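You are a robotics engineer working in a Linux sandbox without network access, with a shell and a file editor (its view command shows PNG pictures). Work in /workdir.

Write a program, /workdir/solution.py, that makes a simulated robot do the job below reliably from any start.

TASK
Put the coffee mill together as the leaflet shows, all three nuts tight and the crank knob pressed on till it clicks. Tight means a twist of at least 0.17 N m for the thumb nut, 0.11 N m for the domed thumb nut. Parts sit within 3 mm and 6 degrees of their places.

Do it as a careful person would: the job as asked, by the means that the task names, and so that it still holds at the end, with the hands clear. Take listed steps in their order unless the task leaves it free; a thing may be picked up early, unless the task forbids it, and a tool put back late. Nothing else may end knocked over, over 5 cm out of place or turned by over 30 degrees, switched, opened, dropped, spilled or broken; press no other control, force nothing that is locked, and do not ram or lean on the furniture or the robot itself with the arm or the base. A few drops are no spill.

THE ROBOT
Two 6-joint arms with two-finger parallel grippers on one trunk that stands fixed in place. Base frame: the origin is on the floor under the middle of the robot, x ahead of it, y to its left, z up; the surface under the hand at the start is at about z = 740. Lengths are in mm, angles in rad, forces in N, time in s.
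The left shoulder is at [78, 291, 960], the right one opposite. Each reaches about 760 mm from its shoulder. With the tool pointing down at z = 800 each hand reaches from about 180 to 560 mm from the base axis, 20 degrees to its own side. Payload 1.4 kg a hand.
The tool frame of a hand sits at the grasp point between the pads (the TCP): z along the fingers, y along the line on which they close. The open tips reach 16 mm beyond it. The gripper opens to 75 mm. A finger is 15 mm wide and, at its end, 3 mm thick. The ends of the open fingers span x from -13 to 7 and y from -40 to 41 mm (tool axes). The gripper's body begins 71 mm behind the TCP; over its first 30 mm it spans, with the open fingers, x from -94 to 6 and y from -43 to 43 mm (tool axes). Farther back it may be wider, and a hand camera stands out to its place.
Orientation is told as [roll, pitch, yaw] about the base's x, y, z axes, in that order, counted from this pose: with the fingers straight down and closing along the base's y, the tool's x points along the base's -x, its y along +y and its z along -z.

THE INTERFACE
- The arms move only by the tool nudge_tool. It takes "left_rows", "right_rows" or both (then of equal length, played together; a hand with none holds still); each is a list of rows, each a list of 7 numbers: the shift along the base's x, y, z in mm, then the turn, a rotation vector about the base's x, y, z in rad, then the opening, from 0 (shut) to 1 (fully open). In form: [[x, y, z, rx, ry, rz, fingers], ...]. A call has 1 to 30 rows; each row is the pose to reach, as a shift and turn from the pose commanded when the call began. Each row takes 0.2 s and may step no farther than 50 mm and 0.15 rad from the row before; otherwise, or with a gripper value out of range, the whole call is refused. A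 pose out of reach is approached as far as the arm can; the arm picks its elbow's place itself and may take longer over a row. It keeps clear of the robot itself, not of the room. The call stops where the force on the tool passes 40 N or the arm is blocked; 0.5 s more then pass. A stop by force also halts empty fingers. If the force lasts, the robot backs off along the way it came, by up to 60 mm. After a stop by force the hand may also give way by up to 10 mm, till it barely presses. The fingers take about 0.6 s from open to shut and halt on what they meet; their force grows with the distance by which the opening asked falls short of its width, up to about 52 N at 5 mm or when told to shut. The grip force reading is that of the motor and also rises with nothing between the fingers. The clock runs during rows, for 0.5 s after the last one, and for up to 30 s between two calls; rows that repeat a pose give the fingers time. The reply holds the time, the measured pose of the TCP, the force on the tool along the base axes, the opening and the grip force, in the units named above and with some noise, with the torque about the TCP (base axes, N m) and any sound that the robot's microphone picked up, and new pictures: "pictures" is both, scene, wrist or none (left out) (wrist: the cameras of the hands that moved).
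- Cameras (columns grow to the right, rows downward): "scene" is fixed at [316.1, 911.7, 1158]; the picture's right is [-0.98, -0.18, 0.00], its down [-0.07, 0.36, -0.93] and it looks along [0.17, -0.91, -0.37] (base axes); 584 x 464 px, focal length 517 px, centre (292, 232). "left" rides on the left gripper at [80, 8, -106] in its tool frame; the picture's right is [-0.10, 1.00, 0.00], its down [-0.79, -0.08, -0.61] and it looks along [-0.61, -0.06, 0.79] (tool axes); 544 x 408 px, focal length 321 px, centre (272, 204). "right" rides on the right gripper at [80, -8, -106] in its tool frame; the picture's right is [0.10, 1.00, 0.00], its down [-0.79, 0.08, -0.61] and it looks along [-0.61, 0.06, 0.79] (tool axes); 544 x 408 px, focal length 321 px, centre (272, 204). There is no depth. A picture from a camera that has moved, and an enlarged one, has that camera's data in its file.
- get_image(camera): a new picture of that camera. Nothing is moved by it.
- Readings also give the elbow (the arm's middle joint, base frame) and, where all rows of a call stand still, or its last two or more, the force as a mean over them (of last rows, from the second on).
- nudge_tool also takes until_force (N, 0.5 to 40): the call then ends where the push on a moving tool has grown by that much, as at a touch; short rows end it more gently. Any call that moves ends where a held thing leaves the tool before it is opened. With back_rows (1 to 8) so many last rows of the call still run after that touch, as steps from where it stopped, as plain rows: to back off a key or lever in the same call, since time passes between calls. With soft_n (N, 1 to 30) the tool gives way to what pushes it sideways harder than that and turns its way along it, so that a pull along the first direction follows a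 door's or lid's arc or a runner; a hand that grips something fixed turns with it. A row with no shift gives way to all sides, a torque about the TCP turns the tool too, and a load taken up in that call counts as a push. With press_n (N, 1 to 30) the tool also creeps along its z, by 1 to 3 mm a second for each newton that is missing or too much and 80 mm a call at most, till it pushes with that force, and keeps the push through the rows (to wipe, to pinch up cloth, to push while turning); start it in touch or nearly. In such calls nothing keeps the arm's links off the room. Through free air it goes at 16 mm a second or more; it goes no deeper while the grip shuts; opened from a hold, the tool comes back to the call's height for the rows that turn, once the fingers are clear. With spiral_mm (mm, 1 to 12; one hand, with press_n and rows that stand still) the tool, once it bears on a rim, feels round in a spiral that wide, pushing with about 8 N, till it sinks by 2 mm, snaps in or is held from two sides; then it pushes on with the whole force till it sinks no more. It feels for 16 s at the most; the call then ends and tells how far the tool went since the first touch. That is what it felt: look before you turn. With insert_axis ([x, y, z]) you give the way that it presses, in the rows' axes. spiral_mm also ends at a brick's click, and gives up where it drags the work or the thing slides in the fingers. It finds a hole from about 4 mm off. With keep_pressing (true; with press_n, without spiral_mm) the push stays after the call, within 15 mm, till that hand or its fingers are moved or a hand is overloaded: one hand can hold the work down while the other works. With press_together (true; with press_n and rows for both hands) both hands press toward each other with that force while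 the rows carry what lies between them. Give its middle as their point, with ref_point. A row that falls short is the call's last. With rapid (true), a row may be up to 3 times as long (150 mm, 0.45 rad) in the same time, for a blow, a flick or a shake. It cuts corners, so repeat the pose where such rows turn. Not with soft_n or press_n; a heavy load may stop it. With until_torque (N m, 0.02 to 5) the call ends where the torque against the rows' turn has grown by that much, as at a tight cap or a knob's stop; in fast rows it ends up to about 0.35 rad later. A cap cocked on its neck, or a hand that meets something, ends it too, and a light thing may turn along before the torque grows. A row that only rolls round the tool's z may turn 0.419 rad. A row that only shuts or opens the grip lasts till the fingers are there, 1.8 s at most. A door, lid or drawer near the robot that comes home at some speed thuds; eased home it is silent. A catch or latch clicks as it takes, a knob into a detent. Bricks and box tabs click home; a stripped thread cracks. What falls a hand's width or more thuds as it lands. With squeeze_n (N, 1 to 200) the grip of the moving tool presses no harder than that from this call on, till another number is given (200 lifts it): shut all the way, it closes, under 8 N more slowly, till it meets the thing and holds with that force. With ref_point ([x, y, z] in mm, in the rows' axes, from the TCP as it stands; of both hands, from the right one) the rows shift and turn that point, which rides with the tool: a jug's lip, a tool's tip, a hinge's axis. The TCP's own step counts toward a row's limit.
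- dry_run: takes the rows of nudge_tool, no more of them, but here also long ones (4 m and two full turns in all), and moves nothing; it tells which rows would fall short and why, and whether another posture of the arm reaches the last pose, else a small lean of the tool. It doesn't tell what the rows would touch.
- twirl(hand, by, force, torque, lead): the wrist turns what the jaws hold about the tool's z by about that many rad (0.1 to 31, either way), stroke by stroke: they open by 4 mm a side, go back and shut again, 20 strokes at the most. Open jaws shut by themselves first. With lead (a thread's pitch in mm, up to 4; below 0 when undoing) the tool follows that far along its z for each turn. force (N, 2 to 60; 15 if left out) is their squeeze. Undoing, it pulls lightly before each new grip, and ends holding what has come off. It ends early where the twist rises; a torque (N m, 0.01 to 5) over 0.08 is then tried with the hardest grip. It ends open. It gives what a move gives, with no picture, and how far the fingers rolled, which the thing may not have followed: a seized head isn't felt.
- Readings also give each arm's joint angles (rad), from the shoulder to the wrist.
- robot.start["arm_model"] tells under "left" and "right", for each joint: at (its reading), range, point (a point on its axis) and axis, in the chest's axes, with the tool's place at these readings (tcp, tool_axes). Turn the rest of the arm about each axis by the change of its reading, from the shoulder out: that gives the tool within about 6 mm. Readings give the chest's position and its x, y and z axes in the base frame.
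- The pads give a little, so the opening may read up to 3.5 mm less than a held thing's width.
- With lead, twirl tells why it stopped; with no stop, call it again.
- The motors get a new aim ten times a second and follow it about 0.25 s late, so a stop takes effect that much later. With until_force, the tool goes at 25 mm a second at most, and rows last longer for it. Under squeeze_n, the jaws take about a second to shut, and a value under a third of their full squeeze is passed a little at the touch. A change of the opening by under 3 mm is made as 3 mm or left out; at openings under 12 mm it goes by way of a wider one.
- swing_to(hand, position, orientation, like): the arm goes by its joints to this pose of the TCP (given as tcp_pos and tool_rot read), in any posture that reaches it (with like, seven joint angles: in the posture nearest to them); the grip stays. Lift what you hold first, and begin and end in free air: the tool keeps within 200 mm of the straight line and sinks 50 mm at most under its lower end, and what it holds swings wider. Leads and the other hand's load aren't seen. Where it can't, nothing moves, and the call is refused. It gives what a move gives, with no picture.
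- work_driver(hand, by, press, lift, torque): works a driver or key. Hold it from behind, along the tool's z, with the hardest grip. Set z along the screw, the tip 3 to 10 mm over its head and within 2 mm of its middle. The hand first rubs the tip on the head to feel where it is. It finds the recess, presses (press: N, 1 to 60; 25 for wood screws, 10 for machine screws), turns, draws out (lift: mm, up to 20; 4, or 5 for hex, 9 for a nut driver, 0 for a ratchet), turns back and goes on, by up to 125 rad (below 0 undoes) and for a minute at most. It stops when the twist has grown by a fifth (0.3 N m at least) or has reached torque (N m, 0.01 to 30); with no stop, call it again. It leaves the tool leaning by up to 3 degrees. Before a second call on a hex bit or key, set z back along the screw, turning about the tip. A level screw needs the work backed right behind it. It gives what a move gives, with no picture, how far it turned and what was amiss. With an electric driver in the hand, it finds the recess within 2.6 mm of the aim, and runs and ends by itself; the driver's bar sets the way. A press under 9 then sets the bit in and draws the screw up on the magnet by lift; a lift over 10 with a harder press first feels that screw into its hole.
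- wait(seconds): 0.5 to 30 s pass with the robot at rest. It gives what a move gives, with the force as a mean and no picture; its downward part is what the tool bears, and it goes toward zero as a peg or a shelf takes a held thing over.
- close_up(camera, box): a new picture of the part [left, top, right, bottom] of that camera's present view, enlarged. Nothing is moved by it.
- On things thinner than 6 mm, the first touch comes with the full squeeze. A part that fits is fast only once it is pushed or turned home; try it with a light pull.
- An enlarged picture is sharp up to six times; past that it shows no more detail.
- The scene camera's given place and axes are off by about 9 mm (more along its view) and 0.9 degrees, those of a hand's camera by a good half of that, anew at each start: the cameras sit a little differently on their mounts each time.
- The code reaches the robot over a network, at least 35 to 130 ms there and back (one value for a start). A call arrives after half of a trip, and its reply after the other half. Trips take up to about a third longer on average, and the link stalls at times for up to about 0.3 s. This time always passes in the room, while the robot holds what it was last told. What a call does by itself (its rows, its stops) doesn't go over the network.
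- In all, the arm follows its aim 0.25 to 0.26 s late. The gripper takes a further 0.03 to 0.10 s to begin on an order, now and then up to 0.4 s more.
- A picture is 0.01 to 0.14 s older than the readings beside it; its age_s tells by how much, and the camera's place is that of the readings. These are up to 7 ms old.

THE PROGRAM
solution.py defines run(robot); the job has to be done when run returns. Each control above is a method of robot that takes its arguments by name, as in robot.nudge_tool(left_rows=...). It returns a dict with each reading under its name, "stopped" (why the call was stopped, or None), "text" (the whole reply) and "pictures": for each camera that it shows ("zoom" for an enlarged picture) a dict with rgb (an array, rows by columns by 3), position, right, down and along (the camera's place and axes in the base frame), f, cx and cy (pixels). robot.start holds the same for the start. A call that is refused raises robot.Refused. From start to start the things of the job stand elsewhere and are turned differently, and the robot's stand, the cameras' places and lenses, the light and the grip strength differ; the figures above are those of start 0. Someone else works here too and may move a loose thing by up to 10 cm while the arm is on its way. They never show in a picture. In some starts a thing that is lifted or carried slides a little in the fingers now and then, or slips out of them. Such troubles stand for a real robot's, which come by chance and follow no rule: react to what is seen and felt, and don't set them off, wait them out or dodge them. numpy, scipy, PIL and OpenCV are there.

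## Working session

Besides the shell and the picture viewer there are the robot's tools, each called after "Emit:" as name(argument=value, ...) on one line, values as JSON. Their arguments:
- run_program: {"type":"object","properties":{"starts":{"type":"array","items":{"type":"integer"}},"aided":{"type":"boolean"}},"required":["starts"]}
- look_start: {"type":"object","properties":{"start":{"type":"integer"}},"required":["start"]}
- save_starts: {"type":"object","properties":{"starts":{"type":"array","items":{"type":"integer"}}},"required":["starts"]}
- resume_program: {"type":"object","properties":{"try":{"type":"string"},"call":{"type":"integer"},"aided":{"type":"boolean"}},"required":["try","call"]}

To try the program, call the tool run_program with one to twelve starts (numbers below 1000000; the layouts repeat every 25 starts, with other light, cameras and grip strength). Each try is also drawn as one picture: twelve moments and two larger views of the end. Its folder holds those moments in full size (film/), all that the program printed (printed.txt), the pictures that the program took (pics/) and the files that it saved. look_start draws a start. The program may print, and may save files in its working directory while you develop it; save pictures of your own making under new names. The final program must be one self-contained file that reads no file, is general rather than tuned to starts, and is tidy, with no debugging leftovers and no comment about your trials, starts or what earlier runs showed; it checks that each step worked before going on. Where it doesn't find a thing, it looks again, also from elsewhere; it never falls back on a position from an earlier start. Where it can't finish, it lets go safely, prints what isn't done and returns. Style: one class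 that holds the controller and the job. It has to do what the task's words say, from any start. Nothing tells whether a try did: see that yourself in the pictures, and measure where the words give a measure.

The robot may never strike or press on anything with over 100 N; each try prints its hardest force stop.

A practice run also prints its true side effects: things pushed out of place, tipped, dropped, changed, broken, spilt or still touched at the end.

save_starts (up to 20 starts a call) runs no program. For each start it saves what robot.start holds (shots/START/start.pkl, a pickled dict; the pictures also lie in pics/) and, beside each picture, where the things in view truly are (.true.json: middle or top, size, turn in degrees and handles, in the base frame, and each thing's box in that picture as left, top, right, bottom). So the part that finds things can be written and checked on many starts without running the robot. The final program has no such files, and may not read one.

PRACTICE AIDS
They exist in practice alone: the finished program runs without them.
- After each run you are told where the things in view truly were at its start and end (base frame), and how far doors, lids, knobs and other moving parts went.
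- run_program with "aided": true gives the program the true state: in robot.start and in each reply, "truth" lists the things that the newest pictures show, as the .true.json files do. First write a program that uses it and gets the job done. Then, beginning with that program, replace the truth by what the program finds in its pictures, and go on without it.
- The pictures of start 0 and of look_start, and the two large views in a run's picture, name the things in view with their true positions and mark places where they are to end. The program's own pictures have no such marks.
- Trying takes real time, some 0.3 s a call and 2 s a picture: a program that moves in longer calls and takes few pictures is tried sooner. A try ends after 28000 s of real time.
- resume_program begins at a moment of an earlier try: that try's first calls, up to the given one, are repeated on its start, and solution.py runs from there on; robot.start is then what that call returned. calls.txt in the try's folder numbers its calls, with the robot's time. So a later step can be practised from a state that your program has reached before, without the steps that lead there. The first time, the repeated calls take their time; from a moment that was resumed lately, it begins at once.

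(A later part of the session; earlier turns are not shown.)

Emit:
run_program(starts=[100,101,102,103,104,105,106,107], aided=true)

```text
start 100: the program ran to its end; ended at 1253 s after 582 calls; force stops 0; side effects: none; picture: runs/045_start100/film.png
truly, at the start (base frame, mm): coffee mill case middle [565.0, 148.0, 794.0], turned -173.0 degrees; mill drawer middle [289.0, 30.0, 763.0], turned 0.0 degrees; grinding ring middle [458.0, 10.0, 752.0], turned 143.0 degrees; spindle middle [569.0, -70.0, 813.0], turned -82.0 degrees; hopper middle [544.0, 337.0, 760.0], turned 159.0 degrees; hopper lid middle [353.0, 297.0, 751.0], turned 176.0 degrees; bush middle [440.0, 155.0, 745.0], turned -73.0 degrees; setting wheel middle [389.0, 178.0, 744.0], turned 92.0 degrees; crank middle [350.0, 409.0, 750.0], turned 85.0 degrees; washer middle [518.0, -77.0, 774.0], turned -82.0 degrees; thumb nut middle [378.0, -7.0, 752.0], turned 32.0 degrees; thumb nut middle [690.0, -98.0, 752.0], turned -8.0 degrees; domed thumb nut middle [369.0, -67.0, 751.0], turned -6.0 degrees; crank knob middle [301.0, -71.0, 757.0], turned 166.0 degrees; bamboo peg middle [365.0, -155.0, 790.0], turned -90.0 degrees; bamboo peg middle [365.0, -199.0, 790.0], turned -90.0 degrees
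truly, at the end (base frame, mm): coffee mill case middle [346.0, 158.0, 794.0], turned -117.0 degrees; mill drawer middle [318.0, 173.0, 773.0], turned -117.0 degrees; grinding ring middle [346.0, 158.0, 830.0], turned 126.0 degrees; spindle middle [346.0, 158.0, 865.0], turned -28.0 degrees; hopper middle [345.0, 158.0, 850.0], turned 63.0 degrees; hopper lid middle [431.0, 410.0, 751.0], turned -169.0 degrees; setting wheel middle [382.0, 337.0, 744.0], turned 118.0 degrees; crank middle [350.0, 409.0, 750.0], turned 85.0 degrees; washer middle [516.0, -78.0, 774.0], turned -83.0 degrees; thumb nut middle [368.0, 88.0, 846.0], turned 2.0 degrees; thumb nut middle [690.0, -98.0, 752.0], turned -8.0 degrees; domed thumb nut middle [369.0, -67.0, 751.0], turned -6.0 degrees; crank knob middle [301.0, -71.0, 757.0], turned 166.0 degrees; bamboo rail middle [315.0, -405.0, 751.0], turned -90.0 degrees; bamboo rail middle [373.0, -405.0, 751.0], turned -90.0 degrees; bamboo peg middle [365.0, -199.0, 790.0], turned -90.0 degrees
drawer: stopped in row 7 (left hand): the held thing left the tool; the commanded pose is now the measured one
drawer: stopped in row 6 (left hand): the held thing left the tool; the commanded pose is now the measured one
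drawer: something has been moved
case: the bush is not where it was
second nut: there is no free spot for the second nut
second nut: there is no free spot for the second nut
second nut: there is no free spot for the second nut
second nut: there is no free spot for the second nut
second nut: there is no free spot for the second nut
second nut: there is no free spot for the second nut
second nut: there is no free spot for the second nut
second nut: there is no free spot for the second nut
Giving up: the second nut could not be dealt with.
Not done: second nut, lid, bush, wheel, crank, washer, dome, knob.

start 101: the program ran to its end; ended at 1185 s after 705 calls; force stops 0; side effects: none; picture: runs/045_start101/film.png
truly, at the start (base frame, mm): coffee mill case middle [531.0, 86.0, 794.0], turned 81.0 degrees; mill drawer middle [371.0, 74.0, 763.0], turned 1.0 degrees; grinding ring middle [437.0, -56.0, 752.0], turned 104.0 degrees; spindle middle [680.0, -116.0, 813.0], turned -100.0 degrees; hopper middle [608.0, 293.0, 760.0], turned -166.0 degrees; hopper lid middle [441.0, 258.0, 751.0], turned 89.0 degrees; bush middle [531.0, -187.0, 745.0], turned 178.0 degrees; setting wheel middle [456.0, -169.0, 744.0], turned 76.0 degrees; crank middle [360.0, 231.0, 750.0], turned 101.0 degrees; washer middle [629.0, -107.0, 774.0], turned -100.0 degrees; thumb nut middle [349.0, -121.0, 752.0], turned 128.0 degrees; thumb nut middle [674.0, 27.0, 752.0], turned 58.0 degrees; domed thumb nut middle [413.0, 185.0, 751.0], turned 0.0 degrees; crank knob middle [541.0, -49.0, 757.0], turned 37.0 degrees; bamboo rail middle [365.0, -505.0, 751.0], turned -90.0 degrees; bamboo rail middle [423.0, -505.0, 751.0], turned -90.0 degrees
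truly, at the end (base frame, mm): coffee mill case middle [366.0, 122.0, 794.0], turned -118.0 degrees; hopper middle [598.0, 287.0, 760.0], turned -165.0 degrees; hopper lid middle [441.0, 258.0, 751.0], turned 89.0 degrees; bush middle [531.0, -187.0, 745.0], turned 178.0 degrees; setting wheel middle [456.0, -169.0, 744.0], turned 76.0 degrees; crank middle [505.0, 293.0, 750.0], turned 105.0 degrees; washer middle [628.0, -108.0, 774.0], turned -101.0 degrees; thumb nut middle [349.0, -121.0, 752.0], turned 128.0 degrees; thumb nut middle [674.0, 27.0, 752.0], turned 58.0 degrees; domed thumb nut middle [348.0, 278.0, 751.0], turned 0.0 degrees; bamboo rail middle [365.0, -505.0, 751.0], turned -90.0 degrees; bamboo peg middle [415.0, -299.0, 790.0], turned -90.0 degrees; bamboo rail middle [423.0, -505.0, 751.0], turned -90.0 degrees; bamboo peg middle [415.0, -255.0, 790.0], turned -90.0 degrees; bamboo peg middle [457.0, -299.0, 790.0], turned -90.0 degrees; bamboo peg middle [457.0, -255.0, 790.0], turned -90.0 degrees
drawer: the drawer does not shut
drawer: the drawer does not shut
hopper: the hopper lies the other way round
hopper: the hopper does not go on
hopper: the hopper does not go on
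hopper: the hopper does not go on
hopper: the hopper does not go on
hopper: the hopper does not go on
hopper: the hopper lies the other way round
hopper: the hopper lies the other way round
Giving up: the hopper could not be dealt with.
Not done: hopper, first nut, second nut, lid, bush, wheel, crank, washer, dome, knob.

start 102: the program ran to its end; ended at 664 s after 339 calls; force stops 0; side effects: none; picture: runs/045_start102/film.png
truly, at the start (base frame, mm): coffee mill case middle [456.0, 35.0, 794.0], turned -8.0 degrees; mill drawer middle [317.0, 74.0, 763.0], turned 5.0 degrees; grinding ring middle [307.0, -54.0, 752.0], turned -30.0 degrees; spindle middle [541.0, -113.0, 813.0], turned -94.0 degrees; hopper middle [510.0, 316.0, 760.0], turned -123.0 degrees; hopper lid middle [358.0, 220.0, 751.0], turned -2.0 degrees; bush middle [633.0, -200.0, 745.0], turned 1.0 degrees; setting wheel middle [581.0, 22.0, 744.0], turned -69.0 degrees; crank middle [238.0, 225.0, 750.0], turned -81.0 degrees; washer middle [490.0, -110.0, 774.0], turned -94.0 degrees; thumb nut middle [371.0, -96.0, 752.0], turned 5.0 degrees; thumb nut middle [569.0, -45.0, 752.0], turned 47.0 degrees; domed thumb nut middle [235.0, 59.0, 751.0], turned -152.0 degrees; crank knob middle [427.0, -107.0, 757.0], turned -125.0 degrees; bamboo peg middle [315.0, -255.0, 790.0], turned -90.0 degrees; bamboo peg middle [357.0, -255.0, 790.0], turned -90.0 degrees
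truly, at the end (base frame, mm): coffee mill case middle [350.0, 65.0, 794.0], turned -117.0 degrees; mill drawer middle [322.0, 79.0, 773.0], turned -117.0 degrees; grinding ring middle [258.0, -49.0, 752.0], turned 14.0 degrees; spindle middle [541.0, -113.0, 813.0], turned -94.0 degrees; hopper middle [510.0, 316.0, 760.0], turned -123.0 degrees; hopper lid middle [358.0, 220.0, 751.0], turned -2.0 degrees; bush middle [633.0, -200.0, 745.0], turned 1.0 degrees; setting wheel middle [581.0, 22.0, 744.0], turned -69.0 degrees; washer middle [490.0, -110.0, 774.0], turned -94.0 degrees; thumb nut middle [371.0, -96.0, 752.0], turned 5.0 degrees; thumb nut middle [569.0, -45.0, 752.0], turned 47.0 degrees; domed thumb nut middle [297.0, 299.0, 751.0], turned -108.0 degrees; crank knob middle [427.0, -107.0, 757.0], turned -125.0 degrees; bamboo peg middle [315.0, -299.0, 790.0], turned -90.0 degrees; bamboo rail middle [265.0, -505.0, 751.0], turned -90.0 degrees; bamboo peg middle [357.0, -299.0, 790.0], turned -90.0 degrees
case: the drawer does not shut
case: the drawer does not shut
case: the drawer does not shut
case: the drawer does not shut
case: the drawer does not shut
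case: the drawer does not shut
case: the drawer does not shut
case: the drawer does not shut
Giving up: the case could not be dealt with.
Not done: case, ring, spindle, hopper, first nut, second nut, lid, bush, wheel, crank, washer, dome, knob.

start 103: the program ran to its end; ended at 670 s after 336 calls; force stops 0; side effects: none; picture: runs/045_start103/film.png
truly, at the start (base frame, mm): coffee mill case middle [530.0, 188.0, 794.0], turned 26.0 degrees; mill drawer middle [338.0, 198.0, 763.0], turned -102.0 degrees; grinding ring middle [610.0, 7.0, 752.0], turned 34.0 degrees; spindle middle [516.0, -33.0, 813.0], turned -114.0 degrees; hopper middle [514.0, 369.0, 760.0], turned 2.0 degrees; hopper lid middle [388.0, 354.0, 751.0], turned -91.0 degrees; bush middle [263.0, 396.0, 745.0], turned 161.0 degrees; setting wheel middle [319.0, 101.0, 744.0], turned 164.0 degrees; crank middle [306.0, 323.0, 750.0], turned -95.0 degrees; washer middle [468.0, -11.0, 774.0], turned -114.0 degrees; thumb nut middle [301.0, -136.0, 752.0], turned -146.0 degrees; thumb nut middle [714.0, -86.0, 752.0], turned 36.0 degrees; domed thumb nut middle [397.0, 18.0, 751.0], turned -33.0 degrees; crank knob middle [300.0, 0.0, 757.0], turned 52.0 degrees; bamboo rail middle [315.0, -405.0, 751.0], turned -90.0 degrees; bamboo rail middle [373.0, -405.0, 751.0], turned -90.0 degrees
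truly, at the end (base frame, mm): coffee mill case middle [383.0, 143.0, 794.0], turned -110.0 degrees; mill drawer middle [353.0, 154.0, 773.0], turned -110.0 degrees; grinding ring middle [383.0, 143.0, 830.0], turned 28.0 degrees; spindle middle [383.0, 143.0, 865.0], turned -108.0 degrees; hopper middle [382.0, 143.0, 850.0], turned -110.0 degrees; hopper lid middle [388.0, 354.0, 751.0], turned -91.0 degrees; bush middle [263.0, 396.0, 745.0], turned 161.0 degrees; setting wheel middle [333.0, -69.0, 744.0], turned 149.0 degrees; crank middle [306.0, 323.0, 750.0], turned -95.0 degrees; thumb nut middle [414.0, 77.0, 846.0], turned -110.0 degrees; crank knob middle [300.0, 0.0, 757.0], turned 52.0 degrees; bamboo rail middle [315.0, -405.0, 751.0], turned -90.0 degrees; bamboo rail middle [373.0, -405.0, 751.0], turned -90.0 degrees; bamboo peg middle [365.0, -199.0, 790.0], turned -90.0 degrees; bamboo peg middle [407.0, -199.0, 790.0], turned -90.0 degrees; bamboo peg middle [365.0, -155.0, 790.0], turned -90.0 degrees
second nut: there is no free spot for the second nut
second nut: there is no free spot for the second nut
second nut: there is no free spot for the second nut
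second nut: there is no free spot for the second nut
second nut: there is no free spot for the second nut
second nut: there is no free spot for the second nut
second nut: there is no free spot for the second nut
second nut: there is no free spot for the second nut
Giving up: the second nut could not be dealt with.
Not done: second nut, lid, bush, wheel, crank, washer, dome, knob.

start 104: the program ran to its end; ended at 1919 s after 1020 calls; force stops 0; side effects: none; picture: runs/045_start104/film.png
truly, at the start (base frame, mm): coffee mill case middle [455.0, 105.0, 794.0], turned 155.0 degrees; mill drawer middle [233.0, 53.0, 763.0], turned 173.0 degrees; grinding ring middle [213.0, -110.0, 752.0], turned -44.0 degrees; spindle middle [362.0, -66.0, 813.0], turned -64.0 degrees; hopper middle [463.0, 317.0, 760.0], turned 109.0 degrees; hopper lid middle [317.0, 279.0, 751.0], turned -84.0 degrees; setting wheel middle [285.0, 182.0, 744.0], turned -36.0 degrees; washer middle [315.0, -89.0, 774.0], turned -64.0 degrees; thumb nut middle [520.0, -61.0, 752.0], turned 19.0 degrees; thumb nut middle [307.0, 122.0, 752.0], turned 123.0 degrees; domed thumb nut middle [574.0, -193.0, 751.0], turned -174.0 degrees; crank knob middle [438.0, -44.0, 757.0], turned 147.0 degrees; spindle block middle [339.0, -77.0, 756.0], turned -64.0 degrees; bamboo peg middle [265.0, -255.0, 790.0], turned -90.0 degrees; bamboo peg middle [307.0, -255.0, 790.0], turned -90.0 degrees; bamboo peg middle [349.0, -255.0, 790.0], turned -90.0 degrees
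truly, at the end (base frame, mm): coffee mill case middle [346.0, 111.0, 794.0], turned -118.0 degrees; mill drawer middle [318.0, 126.0, 773.0], turned -118.0 degrees; hopper middle [346.0, 112.0, 850.0], turned 62.0 degrees; hopper lid middle [346.0, 110.0, 875.0], turned -51.0 degrees; bush middle [346.0, 110.0, 891.0], turned -71.0 degrees; setting wheel middle [346.0, 109.0, 900.0], turned -11.0 degrees; crank middle [326.0, 72.0, 911.0], turned -119.0 degrees; washer middle [346.0, 108.0, 916.0], turned 131.0 degrees; thumb nut middle [325.0, 181.0, 846.0], turned 47.0 degrees; thumb nut middle [367.0, 40.0, 846.0], turned 82.0 degrees; domed thumb nut middle [347.0, 109.0, 929.0], turned 180.0 degrees; crank knob middle [305.0, 33.0, 920.0], turned 177.0 degrees; bamboo peg middle [265.0, -299.0, 790.0], turned -90.0 degrees; bamboo peg middle [307.0, -299.0, 790.0], turned -90.0 degrees; bamboo rail middle [215.0, -505.0, 751.0], turned -90.0 degrees; bamboo rail middle [273.0, -505.0, 751.0], turned -90.0 degrees
drawer: something has been moved
crank: the left hand cannot reach its goal
knob: the knob does not go on
The coffee mill is put together.

start 105: the program ran to its end; ended at 1417 s after 750 calls; force stops 0; side effects: none; picture: runs/045_start105/film.png
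truly, at the start (base frame, mm): coffee mill case middle [576.0, 189.0, 794.0], turned -91.0 degrees; mill drawer middle [408.0, 165.0, 763.0], turned -155.0 degrees; grinding ring middle [365.0, 46.0, 752.0], turned 22.0 degrees; spindle middle [527.0, 42.0, 813.0], turned -87.0 degrees; hopper middle [637.0, 348.0, 760.0], turned -3.0 degrees; hopper lid middle [499.0, 331.0, 751.0], turned -81.0 degrees; bush middle [408.0, 294.0, 745.0], turned -22.0 degrees; setting wheel middle [454.0, -29.0, 744.0], turned -161.0 degrees; crank middle [370.0, 366.0, 750.0], turned -147.0 degrees; washer middle [475.0, 39.0, 774.0], turned -87.0 degrees; thumb nut middle [376.0, -16.0, 752.0], turned -8.0 degrees; thumb nut middle [634.0, -88.0, 752.0], turned 157.0 degrees; domed thumb nut middle [579.0, -41.0, 751.0], turned -151.0 degrees; crank knob middle [353.0, -106.0, 757.0], turned 56.0 degrees; bamboo rail middle [365.0, -405.0, 751.0], turned -90.0 degrees; bamboo rail middle [423.0, -405.0, 751.0], turned -90.0 degrees
truly, at the end (base frame, mm): coffee mill case middle [357.0, 180.0, 794.0], turned -109.0 degrees; mill drawer middle [327.0, 191.0, 773.0], turned -109.0 degrees; hopper middle [356.0, 180.0, 850.0], turned -109.0 degrees; crank middle [343.0, 138.0, 911.0], turned -107.0 degrees; crank knob middle [330.0, 96.0, 918.0], turned 66.0 degrees; bamboo rail middle [365.0, -405.0, 751.0], turned -90.0 degrees; bamboo rail middle [423.0, -405.0, 751.0], turned -90.0 degrees; bamboo peg middle [415.0, -199.0, 790.0], turned -90.0 degrees; bamboo peg middle [457.0, -199.0, 790.0], turned -90.0 degrees; bamboo peg middle [415.0, -155.0, 790.0], turned -90.0 degrees; bamboo peg middle [499.0, -199.0, 790.0], turned -90.0 degrees; bamboo peg middle [457.0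, -155.0, 790.0], turned -90.0 degrees; drainer base middle [575.0, -405.0, 753.0], turned -90.0 degrees; bamboo peg middle [541.0, -199.0, 790.0], turned -90.0 degrees; peg block middle [520.0, -177.0, 752.0], turned -90.0 degrees; bamboo peg middle [583.0, -199.0, 790.0], turned -90.0 degrees
The coffee mill is put together.

start 106: the program ran to its end; ended at 2109 s after 1067 calls; force stops 0; side effects: none; picture: runs/045_start106/film.png
truly, at the start (base frame, mm): coffee mill case middle [424.0, 47.0, 794.0], turned -99.0 degrees; mill drawer middle [282.0, 70.0, 763.0], turned 1.0 degrees; grinding ring middle [364.0, -98.0, 752.0], turned -122.0 degrees; spindle middle [481.0, -218.0, 813.0], turned -74.0 degrees; hopper middle [499.0, 235.0, 760.0], turned 103.0 degrees; hopper lid middle [350.0, 195.0, 751.0], turned -172.0 degrees; bush middle [280.0, -45.0, 745.0], turned -95.0 degrees; setting wheel middle [549.0, -71.0, 744.0], turned 52.0 degrees; crank middle [255.0, 224.0, 750.0], turned -108.0 degrees; washer middle [431.0, -231.0, 774.0], turned -74.0 degrees; thumb nut middle [251.0, -290.0, 752.0], turned -105.0 degrees; thumb nut middle [452.0, -69.0, 752.0], turned 134.0 degrees; domed thumb nut middle [340.0, -201.0, 751.0], turned 163.0 degrees; crank knob middle [279.0, -188.0, 757.0], turned 19.0 degrees; bamboo peg middle [315.0, -305.0, 790.0], turned -90.0 degrees; bamboo peg middle [357.0, -305.0, 790.0], turned -90.0 degrees
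truly, at the end (base frame, mm): coffee mill case middle [343.0, 85.0, 794.0], turned -125.0 degrees; mill drawer middle [316.0, 103.0, 773.0], turned -125.0 degrees; hopper middle [342.0, 85.0, 850.0], turned 55.0 degrees; hopper lid middle [343.0, 86.0, 875.0], turned 130.0 degrees; bush middle [343.0, 86.0, 891.0], turned -66.0 degrees; setting wheel middle [342.0, 85.0, 900.0], turned 89.0 degrees; crank middle [317.0, 53.0, 912.0], turned -128.0 degrees; washer middle [342.0, 85.0, 916.0], turned 38.0 degrees; thumb nut middle [330.0, 157.0, 846.0], turned -131.0 degrees; thumb nut middle [356.0, 12.0, 846.0], turned 106.0 degrees; domed thumb nut middle [342.0, 86.0, 929.0], turned -150.0 degrees; crank knob middle [290.0, 17.0, 921.0], turned 56.0 degrees; bamboo peg middle [315.0, -349.0, 790.0], turned -90.0 degrees; bamboo peg middle [357.0, -349.0, 790.0], turned -90.0 degrees; bamboo peg middle [315.0, -305.0, 790.0], turned -90.0 degrees; bamboo peg middle [357.0, -305.0, 790.0], turned -90.0 degrees
lid: something has been moved
knob: the knob does not go on
knob: the right hand cannot reach its goal
knob: the right hand cannot reach its goal
knob: the right hand cannot reach its goal
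knob: the right hand cannot reach its goal
knob: the right hand cannot reach its goal
knob: the right hand cannot reach its goal
knob: the right arm fell short
Giving up: the knob could not be dealt with.
The coffee mill is put together.

start 107: the program ran to its end; ended at 1929 s after 1027 calls; force stops 0; side effects: none; picture: runs/045_start107/film.png
truly, at the start (base frame, mm): coffee mill case middle [510.0, 56.0, 794.0], turned -102.0 degrees; mill drawer middle [308.0, 51.0, 763.0], turned 3.0 degrees; grinding ring middle [323.0, -171.0, 752.0], turned 58.0 degrees; spindle middle [535.0, -157.0, 813.0], turned -77.0 degrees; hopper middle [495.0, 234.0, 760.0], turned 92.0 degrees; hopper lid middle [351.0, 254.0, 751.0], turned -144.0 degrees; bush middle [393.0, -46.0, 745.0], turned -121.0 degrees; setting wheel middle [380.0, 7.0, 744.0], turned 180.0 degrees; crank middle [260.0, 264.0, 750.0], turned -86.0 degrees; washer middle [484.0, -169.0, 774.0], turned -77.0 degrees; thumb nut middle [258.0, -157.0, 752.0], turned 174.0 degrees; thumb nut middle [479.0, -88.0, 752.0], turned 8.0 degrees; domed thumb nut middle [387.0, 133.0, 751.0], turned -134.0 degrees; crank knob middle [397.0, -112.0, 757.0], turned -3.0 degrees; bamboo peg middle [315.0, -255.0, 790.0], turned -90.0 degrees; bamboo peg middle [357.0, -255.0, 790.0], turned -90.0 degrees
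truly, at the end (base frame, mm): coffee mill case middle [351.0, 66.0, 794.0], turned -135.0 degrees; mill drawer middle [327.0, 88.0, 773.0], turned -135.0 degrees; hopper middle [350.0, 67.0, 850.0], turned 45.0 degrees; hopper lid middle [351.0, 66.0, 875.0], turned -173.0 degrees; thumb nut middle [351.0, -7.0, 846.0], turned 147.0 degrees; thumb nut middle [351.0, 140.0, 846.0], turned -24.0 degrees; domed thumb nut middle [349.0, 66.0, 930.0], turned -29.0 degrees; bamboo peg middle [315.0, -299.0, 790.0], turned -90.0 degrees; bamboo rail middle [265.0, -505.0, 751.0], turned -90.0 degrees; bamboo rail middle [323.0, -505.0, 751.0], turned -90.0 degrees; bamboo peg middle [357.0, -299.0, 790.0], turned -90.0 degrees; bamboo peg middle [315.0, -255.0, 790.0], turned -90.0 degrees; bamboo peg middle [399.0, -299.0, 790.0], turned -90.0 degrees; bamboo peg middle [357.0, -255.0, 790.0], turned -90.0 degrees; bamboo peg middle [399.0, -255.0, 790.0], turned -90.0 degrees; bamboo peg middle [441.0, -299.0, 790.0], turned -90.0 degrees
case: something has been moved
second nut: the second nut does not go on
wheel: stopped in row 7 (left hand): the held thing left the tool; the commanded pose is now the measured one
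dome: stopped in row 7 (right hand): the held thing left the tool; the commanded pose is now the measured one
dome: stopped in row 1 (right hand): the held thing left the tool; the commanded pose is now the measured one
The coffee mill is put together.
```

```bash
cd /workdir; ls runs | tail -20; wc -l src/*.py
```

```text
043_start104
043_start106
043_start107
043_start108
043_start110
043_start111
043_start113
043_start114
043_start122
044_start100
044_start101
044_start102
045_start100
045_start101
045_start102
045_start103
045_start104
045_start105
045_start106
045_start107
   258 src/a_geom.py
   148 src/b_arm.py
   234 src/c_vis.py
   161 src/c_wfind.py
   115 src/c_xgrip.py
   201 src/d_core.py
   125 src/dev.py
   112 src/e_plan.py
   250 src/f_find.py
   326 src/g_carry.py
   362 src/h_fit.py
    95 src/i_job.py
  2387 total
```

```bash
cd /workdir; cat src/a_geom.py src/b_arm.py
```

```text
"""Put the coffee mill together.

The parts are found by fitting their outlines to the hand cameras' pictures, and the same
pictures calibrate the arms.  Lengths are in mm, angles in rad, poses are 4 x 4 matrices.
"""
import contextlib
import copy
import functools
import itertools
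import math

import cv2
import numpy as np
from scipy.spatial import ConvexHull, cKDTree
from scipy.spatial.transform import Rotation

TABLE = 740.0
DEG = math.pi / 180


class Record:
    """Named values that belong together."""

    def __init__(self, **values):
        vars(self).update(values)


# ---------------------------------------------------------------- poses

def shift(x=0.0, y=0.0, z=0.0):
    pose = np.eye(4)
    pose[:3, 3] = x, y, z
    return pose


def turn(axis, angle):
    """A turn about the x, y or z axis (0, 1 or 2)."""
    i, j = (axis + 1) % 3, (axis + 2) % 3
    pose = np.eye(4)
    pose[i, i] = pose[j, j] = math.cos(angle)
    pose[j, i] = math.sin(angle)
    pose[i, j] = -pose[j, i]
    return pose


def placed(position, rotation):
    pose = shift(*position)
    pose[:3, :3] = rotation
    return pose


def standing(x, y, z, yaw=0.0):
    return shift(x, y, z) @ turn(2, yaw)


def inverse(pose):
    return placed(-pose[:3, :3].T @ pose[:3, 3], pose[:3, :3].T)


def carry(pose, points):
    return np.asarray(points, float) @ pose[:3, :3].T + pose[:3, 3]


def displaced(pose, twist):
    """The pose after a shift and a turn about its own origin, both in the outer axes."""
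    rotation = cv2.Rodrigues(np.array(twist[3:], float))[0]
    return placed(pose[:3, 3] + twist[:3], rotation @ pose[:3, :3])


def twist_between(start, end):
    rotation = Rotation.from_matrix(end[:3, :3] @ start[:3, :3].T).as_rotvec()
    return np.r_[end[:3, 3] - start[:3, 3], rotation]


def raised(pose, height):
    return shift(z=height) @ pose


def yaw_of(pose):
    return math.atan2(pose[1, 0] - pose[0, 1], pose[0, 0] + pose[1, 1])


def lean_of(pose):
    return math.acos(np.clip(pose[2, 2], -1, 1))


def upright(pose):
    return standing(*pose[:3, 3], yaw_of(pose))


def wrapped(angle, period=2 * math.pi):
    return (angle + period / 2) % period - period / 2


def length(vector):
    return float(np.linalg.norm(vector))


def both_axes(rotation):
    """Turns twists, where the rotation turns vectors."""
    return np.kron(np.eye(2), rotation)


def pointing(yaw=0.0, pitch=0.0, roll=0.0):
    """A hand's orientation: fingers down at zero, swung away from the camera by pitch."""
    return turn(2, yaw) @ turn(1, -pitch) @ turn(0, roll) @ turn(1, math.pi)


def tool_pose(reply, side):
    rotation = Rotation.from_euler('xyz', reply[f'{side}_tool_rot']).as_matrix()
    return placed(reply[f'{side}_tcp_pos'], rotation) @ pointing()


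def camera_pose(picture):
    axes = np.array([picture[name] for name in ('right', 'down', 'along')]).T
    return placed(picture['position'], Rotation.from_matrix(axes).as_matrix())


# ---------------------------------------------------------------- solids

def box(x0, x1, y0, y1, z0, z1):
    return Record(round=False, low=np.array([x0, y0, z0], float), high=np.array([x1, y1, z1], float))


def lathe(profile, frame=np.eye(4), rims=None):
    """A solid of revolution from (radius, z) pairs; rims names those that are sharp edges."""
    r, z = np.array(profile, float).T
    return Record(round=True, r=r, z=z, frame=frame, rims=range(len(r)) if rims is None else rims)


def disc(radius, z0, z1, x=0.0, y=0.0):
    return lathe([(radius, z0), (radius, z1)], shift(x, y))


def inside(solid, points, margin):
    if not solid.round:
        return ((points > solid.low - margin) & (points < solid.high + margin)).all(-1)
    local = carry(inverse(solid.frame), points)
    z = local[..., 2]
    near = np.hypot(local[..., 0], local[..., 1]) < np.interp(z, solid.z, solid.r) + margin
    return near & (z > solid.z[0] - margin) & (z < solid.z[-1] + margin)


def filled(shape, points, margin=-0.15):
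    result = np.zeros(points.shape[:-1], bool)
    for solid in shape.solids:
        result |= inside(solid, points, margin)
    for hole in shape.holes:
        result &= ~inside(hole, points, -margin)
    return result


def segment(a, b, step):
    """Points along a straight edge, and its direction at each."""
    size = length(b - a)
    count = round(size / step)
    share = (np.arange(count) + 0.5) / max(count, 1)
    return a + (b - a) * share[:, None], np.tile((b - a) / max(size, 1e-9), (count, 1))


def circle(radius, z, step):
    angle = np.linspace(0, 2 * math.pi, max(12, int(2 * math.pi * radius / step)), endpoint=False)
    cos, sin = np.cos(angle), np.sin(angle)
    return np.c_[radius * cos, radius * sin, np.full(len(angle), z)], np.c_[-sin, cos, 0 * cos]


def solid_edges(solid, eye, step):
    """The sharp edges of a solid and, if an eye is given, its contours as seen from there."""
    if not solid.round:
        corners = [np.array(c) for c in itertools.product(*zip(solid.low, solid.high))]
        return [segment(a, b, step) for a, b in itertools.combinations(corners, 2) if (a != b).sum() == 1]
    r, z = solid.r, solid.z
    found = [circle(r[i], z[i], step) for i in solid.rims]
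    if eye is not None:
        eye = carry(inverse(solid.frame), eye)
        for i in np.flatnonzero(np.diff(z) > 0.5):
            cos = (r[i] + (r[i + 1] - r[i]) / (z[i + 1] - z[i]) * (eye[2] - z[i])) / (length(eye[:2]) + 1e-6)
            for side in (-1, 1) if abs(cos) < 1 else ():
                angle = math.atan2(eye[1], eye[0]) + side * math.acos(cos)
                out = np.array([math.cos(angle), math.sin(angle)])
                found.append(segment(np.r_[out * r[i], z[i]], np.r_[out * r[i + 1], z[i + 1]], step))
    return [(carry(solid.frame, p), d @ solid.frame[:3, :3].T) for p, d in found]


def shape_edges(shape, eye, step):
    found = [e for s in shape.solids for e in solid_edges(s, eye, step)]
    found += [e for s in shape.holes for e in solid_edges(s, None, step)]
    return np.concatenate([e[0] for e in found]), np.concatenate([e[1] for e in found])


def solid_skin(solid, step):
    """Points all over the surface of a solid."""
    def spread(a, b):
        return np.linspace(a, b, 2 + int(np.linalg.norm(np.subtract(b, a)) / step))
    if not solid.round:
        grid = np.stack(np.meshgrid(*map(spread, solid.low, solid.high)), -1).reshape(-1, 3)
        return grid[~inside(solid, grid, -0.01)]
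    profile = np.c_[np.r_[0, solid.r, 0], np.r_[solid.z[0], solid.z, solid.z[-1]]]
    rings = [circle(r, z, step)[0] for a, b in zip(profile, profile[1:]) for r, z in spread(a, b)[1:]]
    return carry(solid.frame, np.concatenate(rings))


def make_shape(solids, holes=(), step=4.0):
    shape = Record(solids=list(solids), holes=list(holes))
    skin = np.concatenate([solid_skin(s, step) for s in shape.solids + shape.holes])
    shape.skin = skin[filled(shape, skin, 0.05)]
    shape.pieces = [points[ConvexHull(points).vertices] for points in (solid_skin(s, 6) for s in shape.solids)]
    shape.low, shape.high = shape.skin.min(0), shape.skin.max(0)
    shape.middle = (shape.low + shape.high) / 2
    shape.reach = np.linalg.norm(shape.skin - shape.middle, axis=1).max() + 1
    corners = shape.skin[ConvexHull(shape.skin[:, :2]).vertices]
    shape.outline = np.concatenate([np.linspace(a, b, 1 + int(length(b - a) / 12), endpoint=False)
                                    for a, b in zip(corners, np.roll(corners, 1, 0))])
    return shape


# ---------------------------------------------------------------- the mill's parts

STUDS = [(52.5, 52.5), (-52.5, -52.5)]
FRONTWARD = shift(z=23) @ turn(0, math.pi / 2)
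CRANK_ARM = 84.5
SHAPES = {
    'case': make_shape(
        [box(-73, 73, -73, 73, 0.2, 8.8), box(-65, 65, -65, 65, 8.8, 89), box(-25.5, 25.5, -65.3, -65, 58, 76)]
        + [disc(2.9, 89, 107.5, *stud) for stud in STUDS],
        [box(-30.4, 30.4, -65, 32, 8.8, 51), disc(22.5, 77, 89), disc(5.7, 58, 77)], step=5),
    'drawer': make_shape(
        [box(-29, 29, -33, 62, 0.3, 39.5), box(-35, 35, -40, -33, 0.3, 46.3),
         lathe([(3.7, 40), (3.7, 53.5)], FRONTWARD), lathe([(8.5, 53.5), (8.5, 61.7)], FRONTWARD)],
        [box(-25, 25, -33, 58.5, 4, 39.5)]),
    'ring': make_shape([disc(21.9, 0.3, 23.7)], [lathe([(14.4, 0.3), (14.4, 20.8), (17.5, 23.7)])]),
    'spindle': make_shape(
        [disc(4.9, 0.3, 17), lathe([(13.7, 17), (7.5, 37.3)]), disc(4.9, 37.3, 102.5),
         box(-3.4, 3.4, -3.4, 3.4, 102.5, 113.2), disc(3, 113.2, 129.6)], step=3),
    'hopper': make_shape(
        [box(-63, 63, -63, 63, 0.2, 3.5), lathe([(26, 3.5), (38.3, 31), (38.4, 40.2)], rims=[0, 2])],
        [lathe([(21.7, 0.2), (35.2, 31), (35.3, 40.2)], rims=[0, 2])]
        + [disc(3.6, 0.2, 3.5, *stud) for stud in STUDS]),
    'nut': make_shape([disc(7.9, 0.3, 12.4), disc(11, 12.4, 23.7)], [disc(3.2, 0.3, 23.7)], step=3),
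    'lid': make_shape([disc(30, 0.3, 5.6), disc(39.5, 5.6, 9.2), disc(10.9, 9.2, 22)], [disc(5.5, 0.3, 22)]),
    'bush': make_shape([disc(9, 0.5, 9.5)], [disc(5.55, 0.5, 9.5)], step=3),
    'wheel': make_shape([disc(18, 0.5, 7.5)], [disc(5.55, 0.5, 7.5)]),
    'crank': make_shape(
        [disc(10.8, 0.3, 10), box(8, 79, -5.5, 5.5, 0.3, 6), disc(8.9, 0.3, 6.3, CRANK_ARM),
         disc(3.9, 6.3, 20.8, CRANK_ARM)], [box(-3.8, 3.8, -3.8, 3.8, 0.3, 10)], step=3),
    'washer': make_shape([disc(10, 0.5, 2.5)], [disc(3.55, 0.5, 2.5)], step=3),
    'dome': make_shape(
        [disc(12, 0.3, 14.4), lathe([(9.4, 14.4), (8.2, 18.5), (5, 22), (0.1, 23)], rims=[0])], step=3),
    'knob': make_shape(
        [lathe([(9.1, 0.3), (8.5, 7), (13.7, 14), (15.3, 20), (14.6, 26), (10.9, 31), (7.6, 33.2)],
               rims=[0, 6])], step=3),
    'block': make_shape([box(-25, 25, -76, 24, 0.3, 25), box(-3.5, 3.5, -67, -37, 25, 33)]),
    'rack': make_shape(
        [box(-127, 127, -44, 44, 0.3, 20)] + [disc(6, 20, 125 if x > 100 else 98, x, y)
                                              for x in range(-105, 106, 42) for y in (-22, 22)], step=7),
}


# ---------------------------------------------------------------- the arms

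AXES = [2, 1, 1, 1, 0, 2]
LINKS = [shift(20, 0, 0), shift(0, 0, 264), shift(245, 0, 60), shift(0, 0, -74), np.eye(4),
         shift(-44, 0, -166.3) @ turn(1, math.pi)]
LOWEST = np.array([-2.5, -1.536, -1.536, -3.107, -1.536, -2.06])
HIGHEST = np.array([2.5, 2.059, 1.483, -0.035, 1.536, 2.06])
# How far a joint's aim must lead it, forward and backward, before friction lets it follow.
LEAD_UP = np.array([6, 13, 12.5, 9, 9.3, 6.6]) * 1e-3
LEAD_DOWN = np.array([6.3, 21, 14, 10, 6.6, 6]) * 1e-3
# The joints' stiffness, in N mm per rad.
STIFFNESS = np.array([80, 80, 80, 40, 10, 5]) * 1e3
# Backlash between a joint's reading and its link; gravity takes up most of it in the middle joints.
PLAY = np.array([4, 0, 1, 1, 3, 2]) * 1e-3
# An arm's calibration: shift and tilt of its foot, zero of each joint, place of the camera.
CALIBRATION_MEAN = np.r_[0, 0, 0, 0, -0.015, np.zeros(12)]
CALIBRATION_SPREAD = np.r_[[6] * 3, [0.012] * 2, [0.03] * 6, [4.5] * 3, [0.005] * 3]
# A clearance beyond which more is of no use.
AMPLE = 24.0


def joint_frames(foot, angles):
    """The frame of each joint, and last that of the tool."""
    frames = [foot]
    for axis, angle, link in zip(AXES, angles, LINKS):
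        frames.append(frames[-1] @ turn(axis, angle) @ link)
    return frames


def joint_angles(foot, tool):
    """The angles that put the tool at this pose, and how far they stay inside their range."""
    wrist = inverse(foot) @ tool @ inverse(LINKS[5])
    x, y, z = wrist[:3, 3]
    swing = math.atan2(y, x)
    r = turn(2, -swing) @ wrist
    pitch = math.atan2(r[0, 2], r[2, 2])
    out, up = math.hypot(x, y) - 20 + 74 * math.sin(pitch), z + 74 * math.cos(pitch)
    upper, fore, span = 264, math.hypot(245, 60), math.hypot(out, up)
    cos = (span ** 2 - upper ** 2 - fore ** 2) / (2 * upper * fore)
    bend = math.acos(max(-1, min(0.998, cos)))
    shoulder = math.atan2(out, up) - math.atan2(fore * math.sin(bend), upper + fore * math.cos(bend))
    elbow = bend - math.atan2(245, 60)
    angles = np.array([swing, shoulder, elbow, pitch - shoulder - elbow,
                       -math.asin(max(-1, min(1, r[1, 2]))), math.atan2(r[1, 0], r[1, 1])])
    room = min((angles - LOWEST).min(), (HIGHEST - angles).min(), (upper + fore + 3 - span) / 100)
    return angles, room


def joint_effects(frames, point):
    """The twist of a point on the hand for a turn of each joint, as columns."""
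    axes = np.array([f[:3, axis] for f, axis in zip(frames, AXES)])
    pivots = np.array([f[:3, 3] for f in frames[:6]])
    return np.r_[np.cross(axes, point - pivots).T, axes.T]


def rigid_effects(pivot, axes, point):
    """The twist of a point for shifts along, and turns about, axes through a pivot, as columns."""
    return np.block([[axes, np.cross(axes.T, point - pivot).T], [np.zeros((3, 3)), axes]])


def joint_leads(angles, way):
    """How far each aim must lead its joint; the shoulder's friction grows with the arm's reach."""
    reach = joint_frames(np.eye(4), angles)[4][:2, 3]
    return np.where(way > 0, LEAD_UP, -LEAD_DOWN) * np.r_[1, np.clip(length(reach) / 325, 0.75, 1.5), np.ones(4)]


def true_foot(arm):
    return displaced(arm.foot, np.r_[arm.calibration[:5], 0])


def camera_mount(arm):
    return displaced(arm.mount, arm.calibration[11:])


def link_angles(arm, readings, push):
    return readings + arm.calibration[5:11] - PLAY * push


def body_distance(points):
    """The least distance from the points to what the robot keeps free round its platform and its arms' feet."""
    x, y, z = points[:, 0], np.abs(points[:, 1]), points[:, 2]
    platform = np.linalg.norm(np.maximum([x - 161, y - 430, z - 856], 0), axis=0)
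    foot = np.linalg.norm(np.maximum([np.hypot(x - 60, y - 300) - 58, z - 973], 0), axis=0)
    return min(platform.min(), foot.min())


def behind_platform(points, eye):
    """Which of the points the edge of the robot's platform hides from the eye."""
    share = (838 - eye[2]) / np.minimum(points[..., 2] - eye[2], -1e-3)
    return (share > 0) & (share < 1) & (eye[0] + share * (points[..., 0] - eye[0]) < 172)


@functools.lru_cache(maxsize=None)
def hand_hulls(opening):
    """The hand as convex pieces in the tool frame: corner points and face planes of each."""
    def slab(x0, x1, y0, y1, z0, z1):
        return list(itertools.product((x0, x1), (y0, y1), (z0, z1)))
    # Sections of a finger: z, far edge, and thickness at the near and at the far edge.
    sections = [(15.5, -4.5, 2.3, 2.3), (-12.7, -28, 7.5, 5), (-36, -50, 17, 8), (-49, -94, 23, 12),
                (-57, -94, 23, 23)]
    pieces = []
    for side in (-1, 1):
        for pair in zip(sections, sections[1:]):
            pieces.append([(x, side * (opening / 2 + w), z) for z, far, near_w, far_w in pair
                           for x, w in ((8, 0), (8, near_w), (far, 0), (far, far_w))])
    pieces += [slab(-96, 8, -44, 44, -90, -57), slab(-94, -10, -35, 35, -200, -90),
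               slab(-10, 99, -24, 24, -126, -88)]
    return [Record(corners=np.array(p, float), planes=np.unique(ConvexHull(p).equations.round(5), axis=0))
            for p in pieces]


@functools.lru_cache(maxsize=None)
def hand_wires(opening, with_camera):
    """Points all over the hand."""
    return np.unique(np.concatenate([np.linspace(a, b, 5) for hull in hand_hulls(opening)[:None if with_camera else -1]
                                     for a, b in itertools.combinations(hull.corners, 2)]).round(), axis=0)


def within(points, corners, margin):
    """The points that lie in the box round the corners, widened by a margin."""
    for axis, low, high in zip((2, 1, 0), corners.min(0)[::-1] - margin, corners.max(0)[::-1] + margin):
        points = points.compress((points[:, axis] > low) & (points[:, axis] < high), axis=0)
    return points


def hull_distance(hulls, points):
    """The least distance, or a little less, from the pieces to any of the points; AMPLE at the most."""
    least = AMPLE
    for hull in hulls:
        near = within(points, hull.corners, least + 1)
        if len(near):
            least = min(least, max(0.0, (hull.planes[:, :3] @ near.T + hull.planes[:, 3:]).max(0).min()))
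    return least


def behind_hulls(hulls, points, eye, margin):
    """Which of the points one of the pieces hides from the eye."""
    hidden = np.zeros(len(points), bool)
    for hull in hulls:
        at_point = points @ hull.planes[:, :3].T + hull.planes[:, 3] - margin
        rate = hull.planes[:, :3] @ eye + hull.planes[:, 3] - margin - at_point
        crossing = -at_point / np.where(np.abs(rate) < 1e-9, 1e-9, rate)
        enter = np.where(rate < 0, crossing, 0).max(1)
        leave = np.where(rate >= 0, crossing, 1).min(1)
        hidden |= np.maximum(enter, 0) < np.minimum(leave, 1)
    return hidden
```

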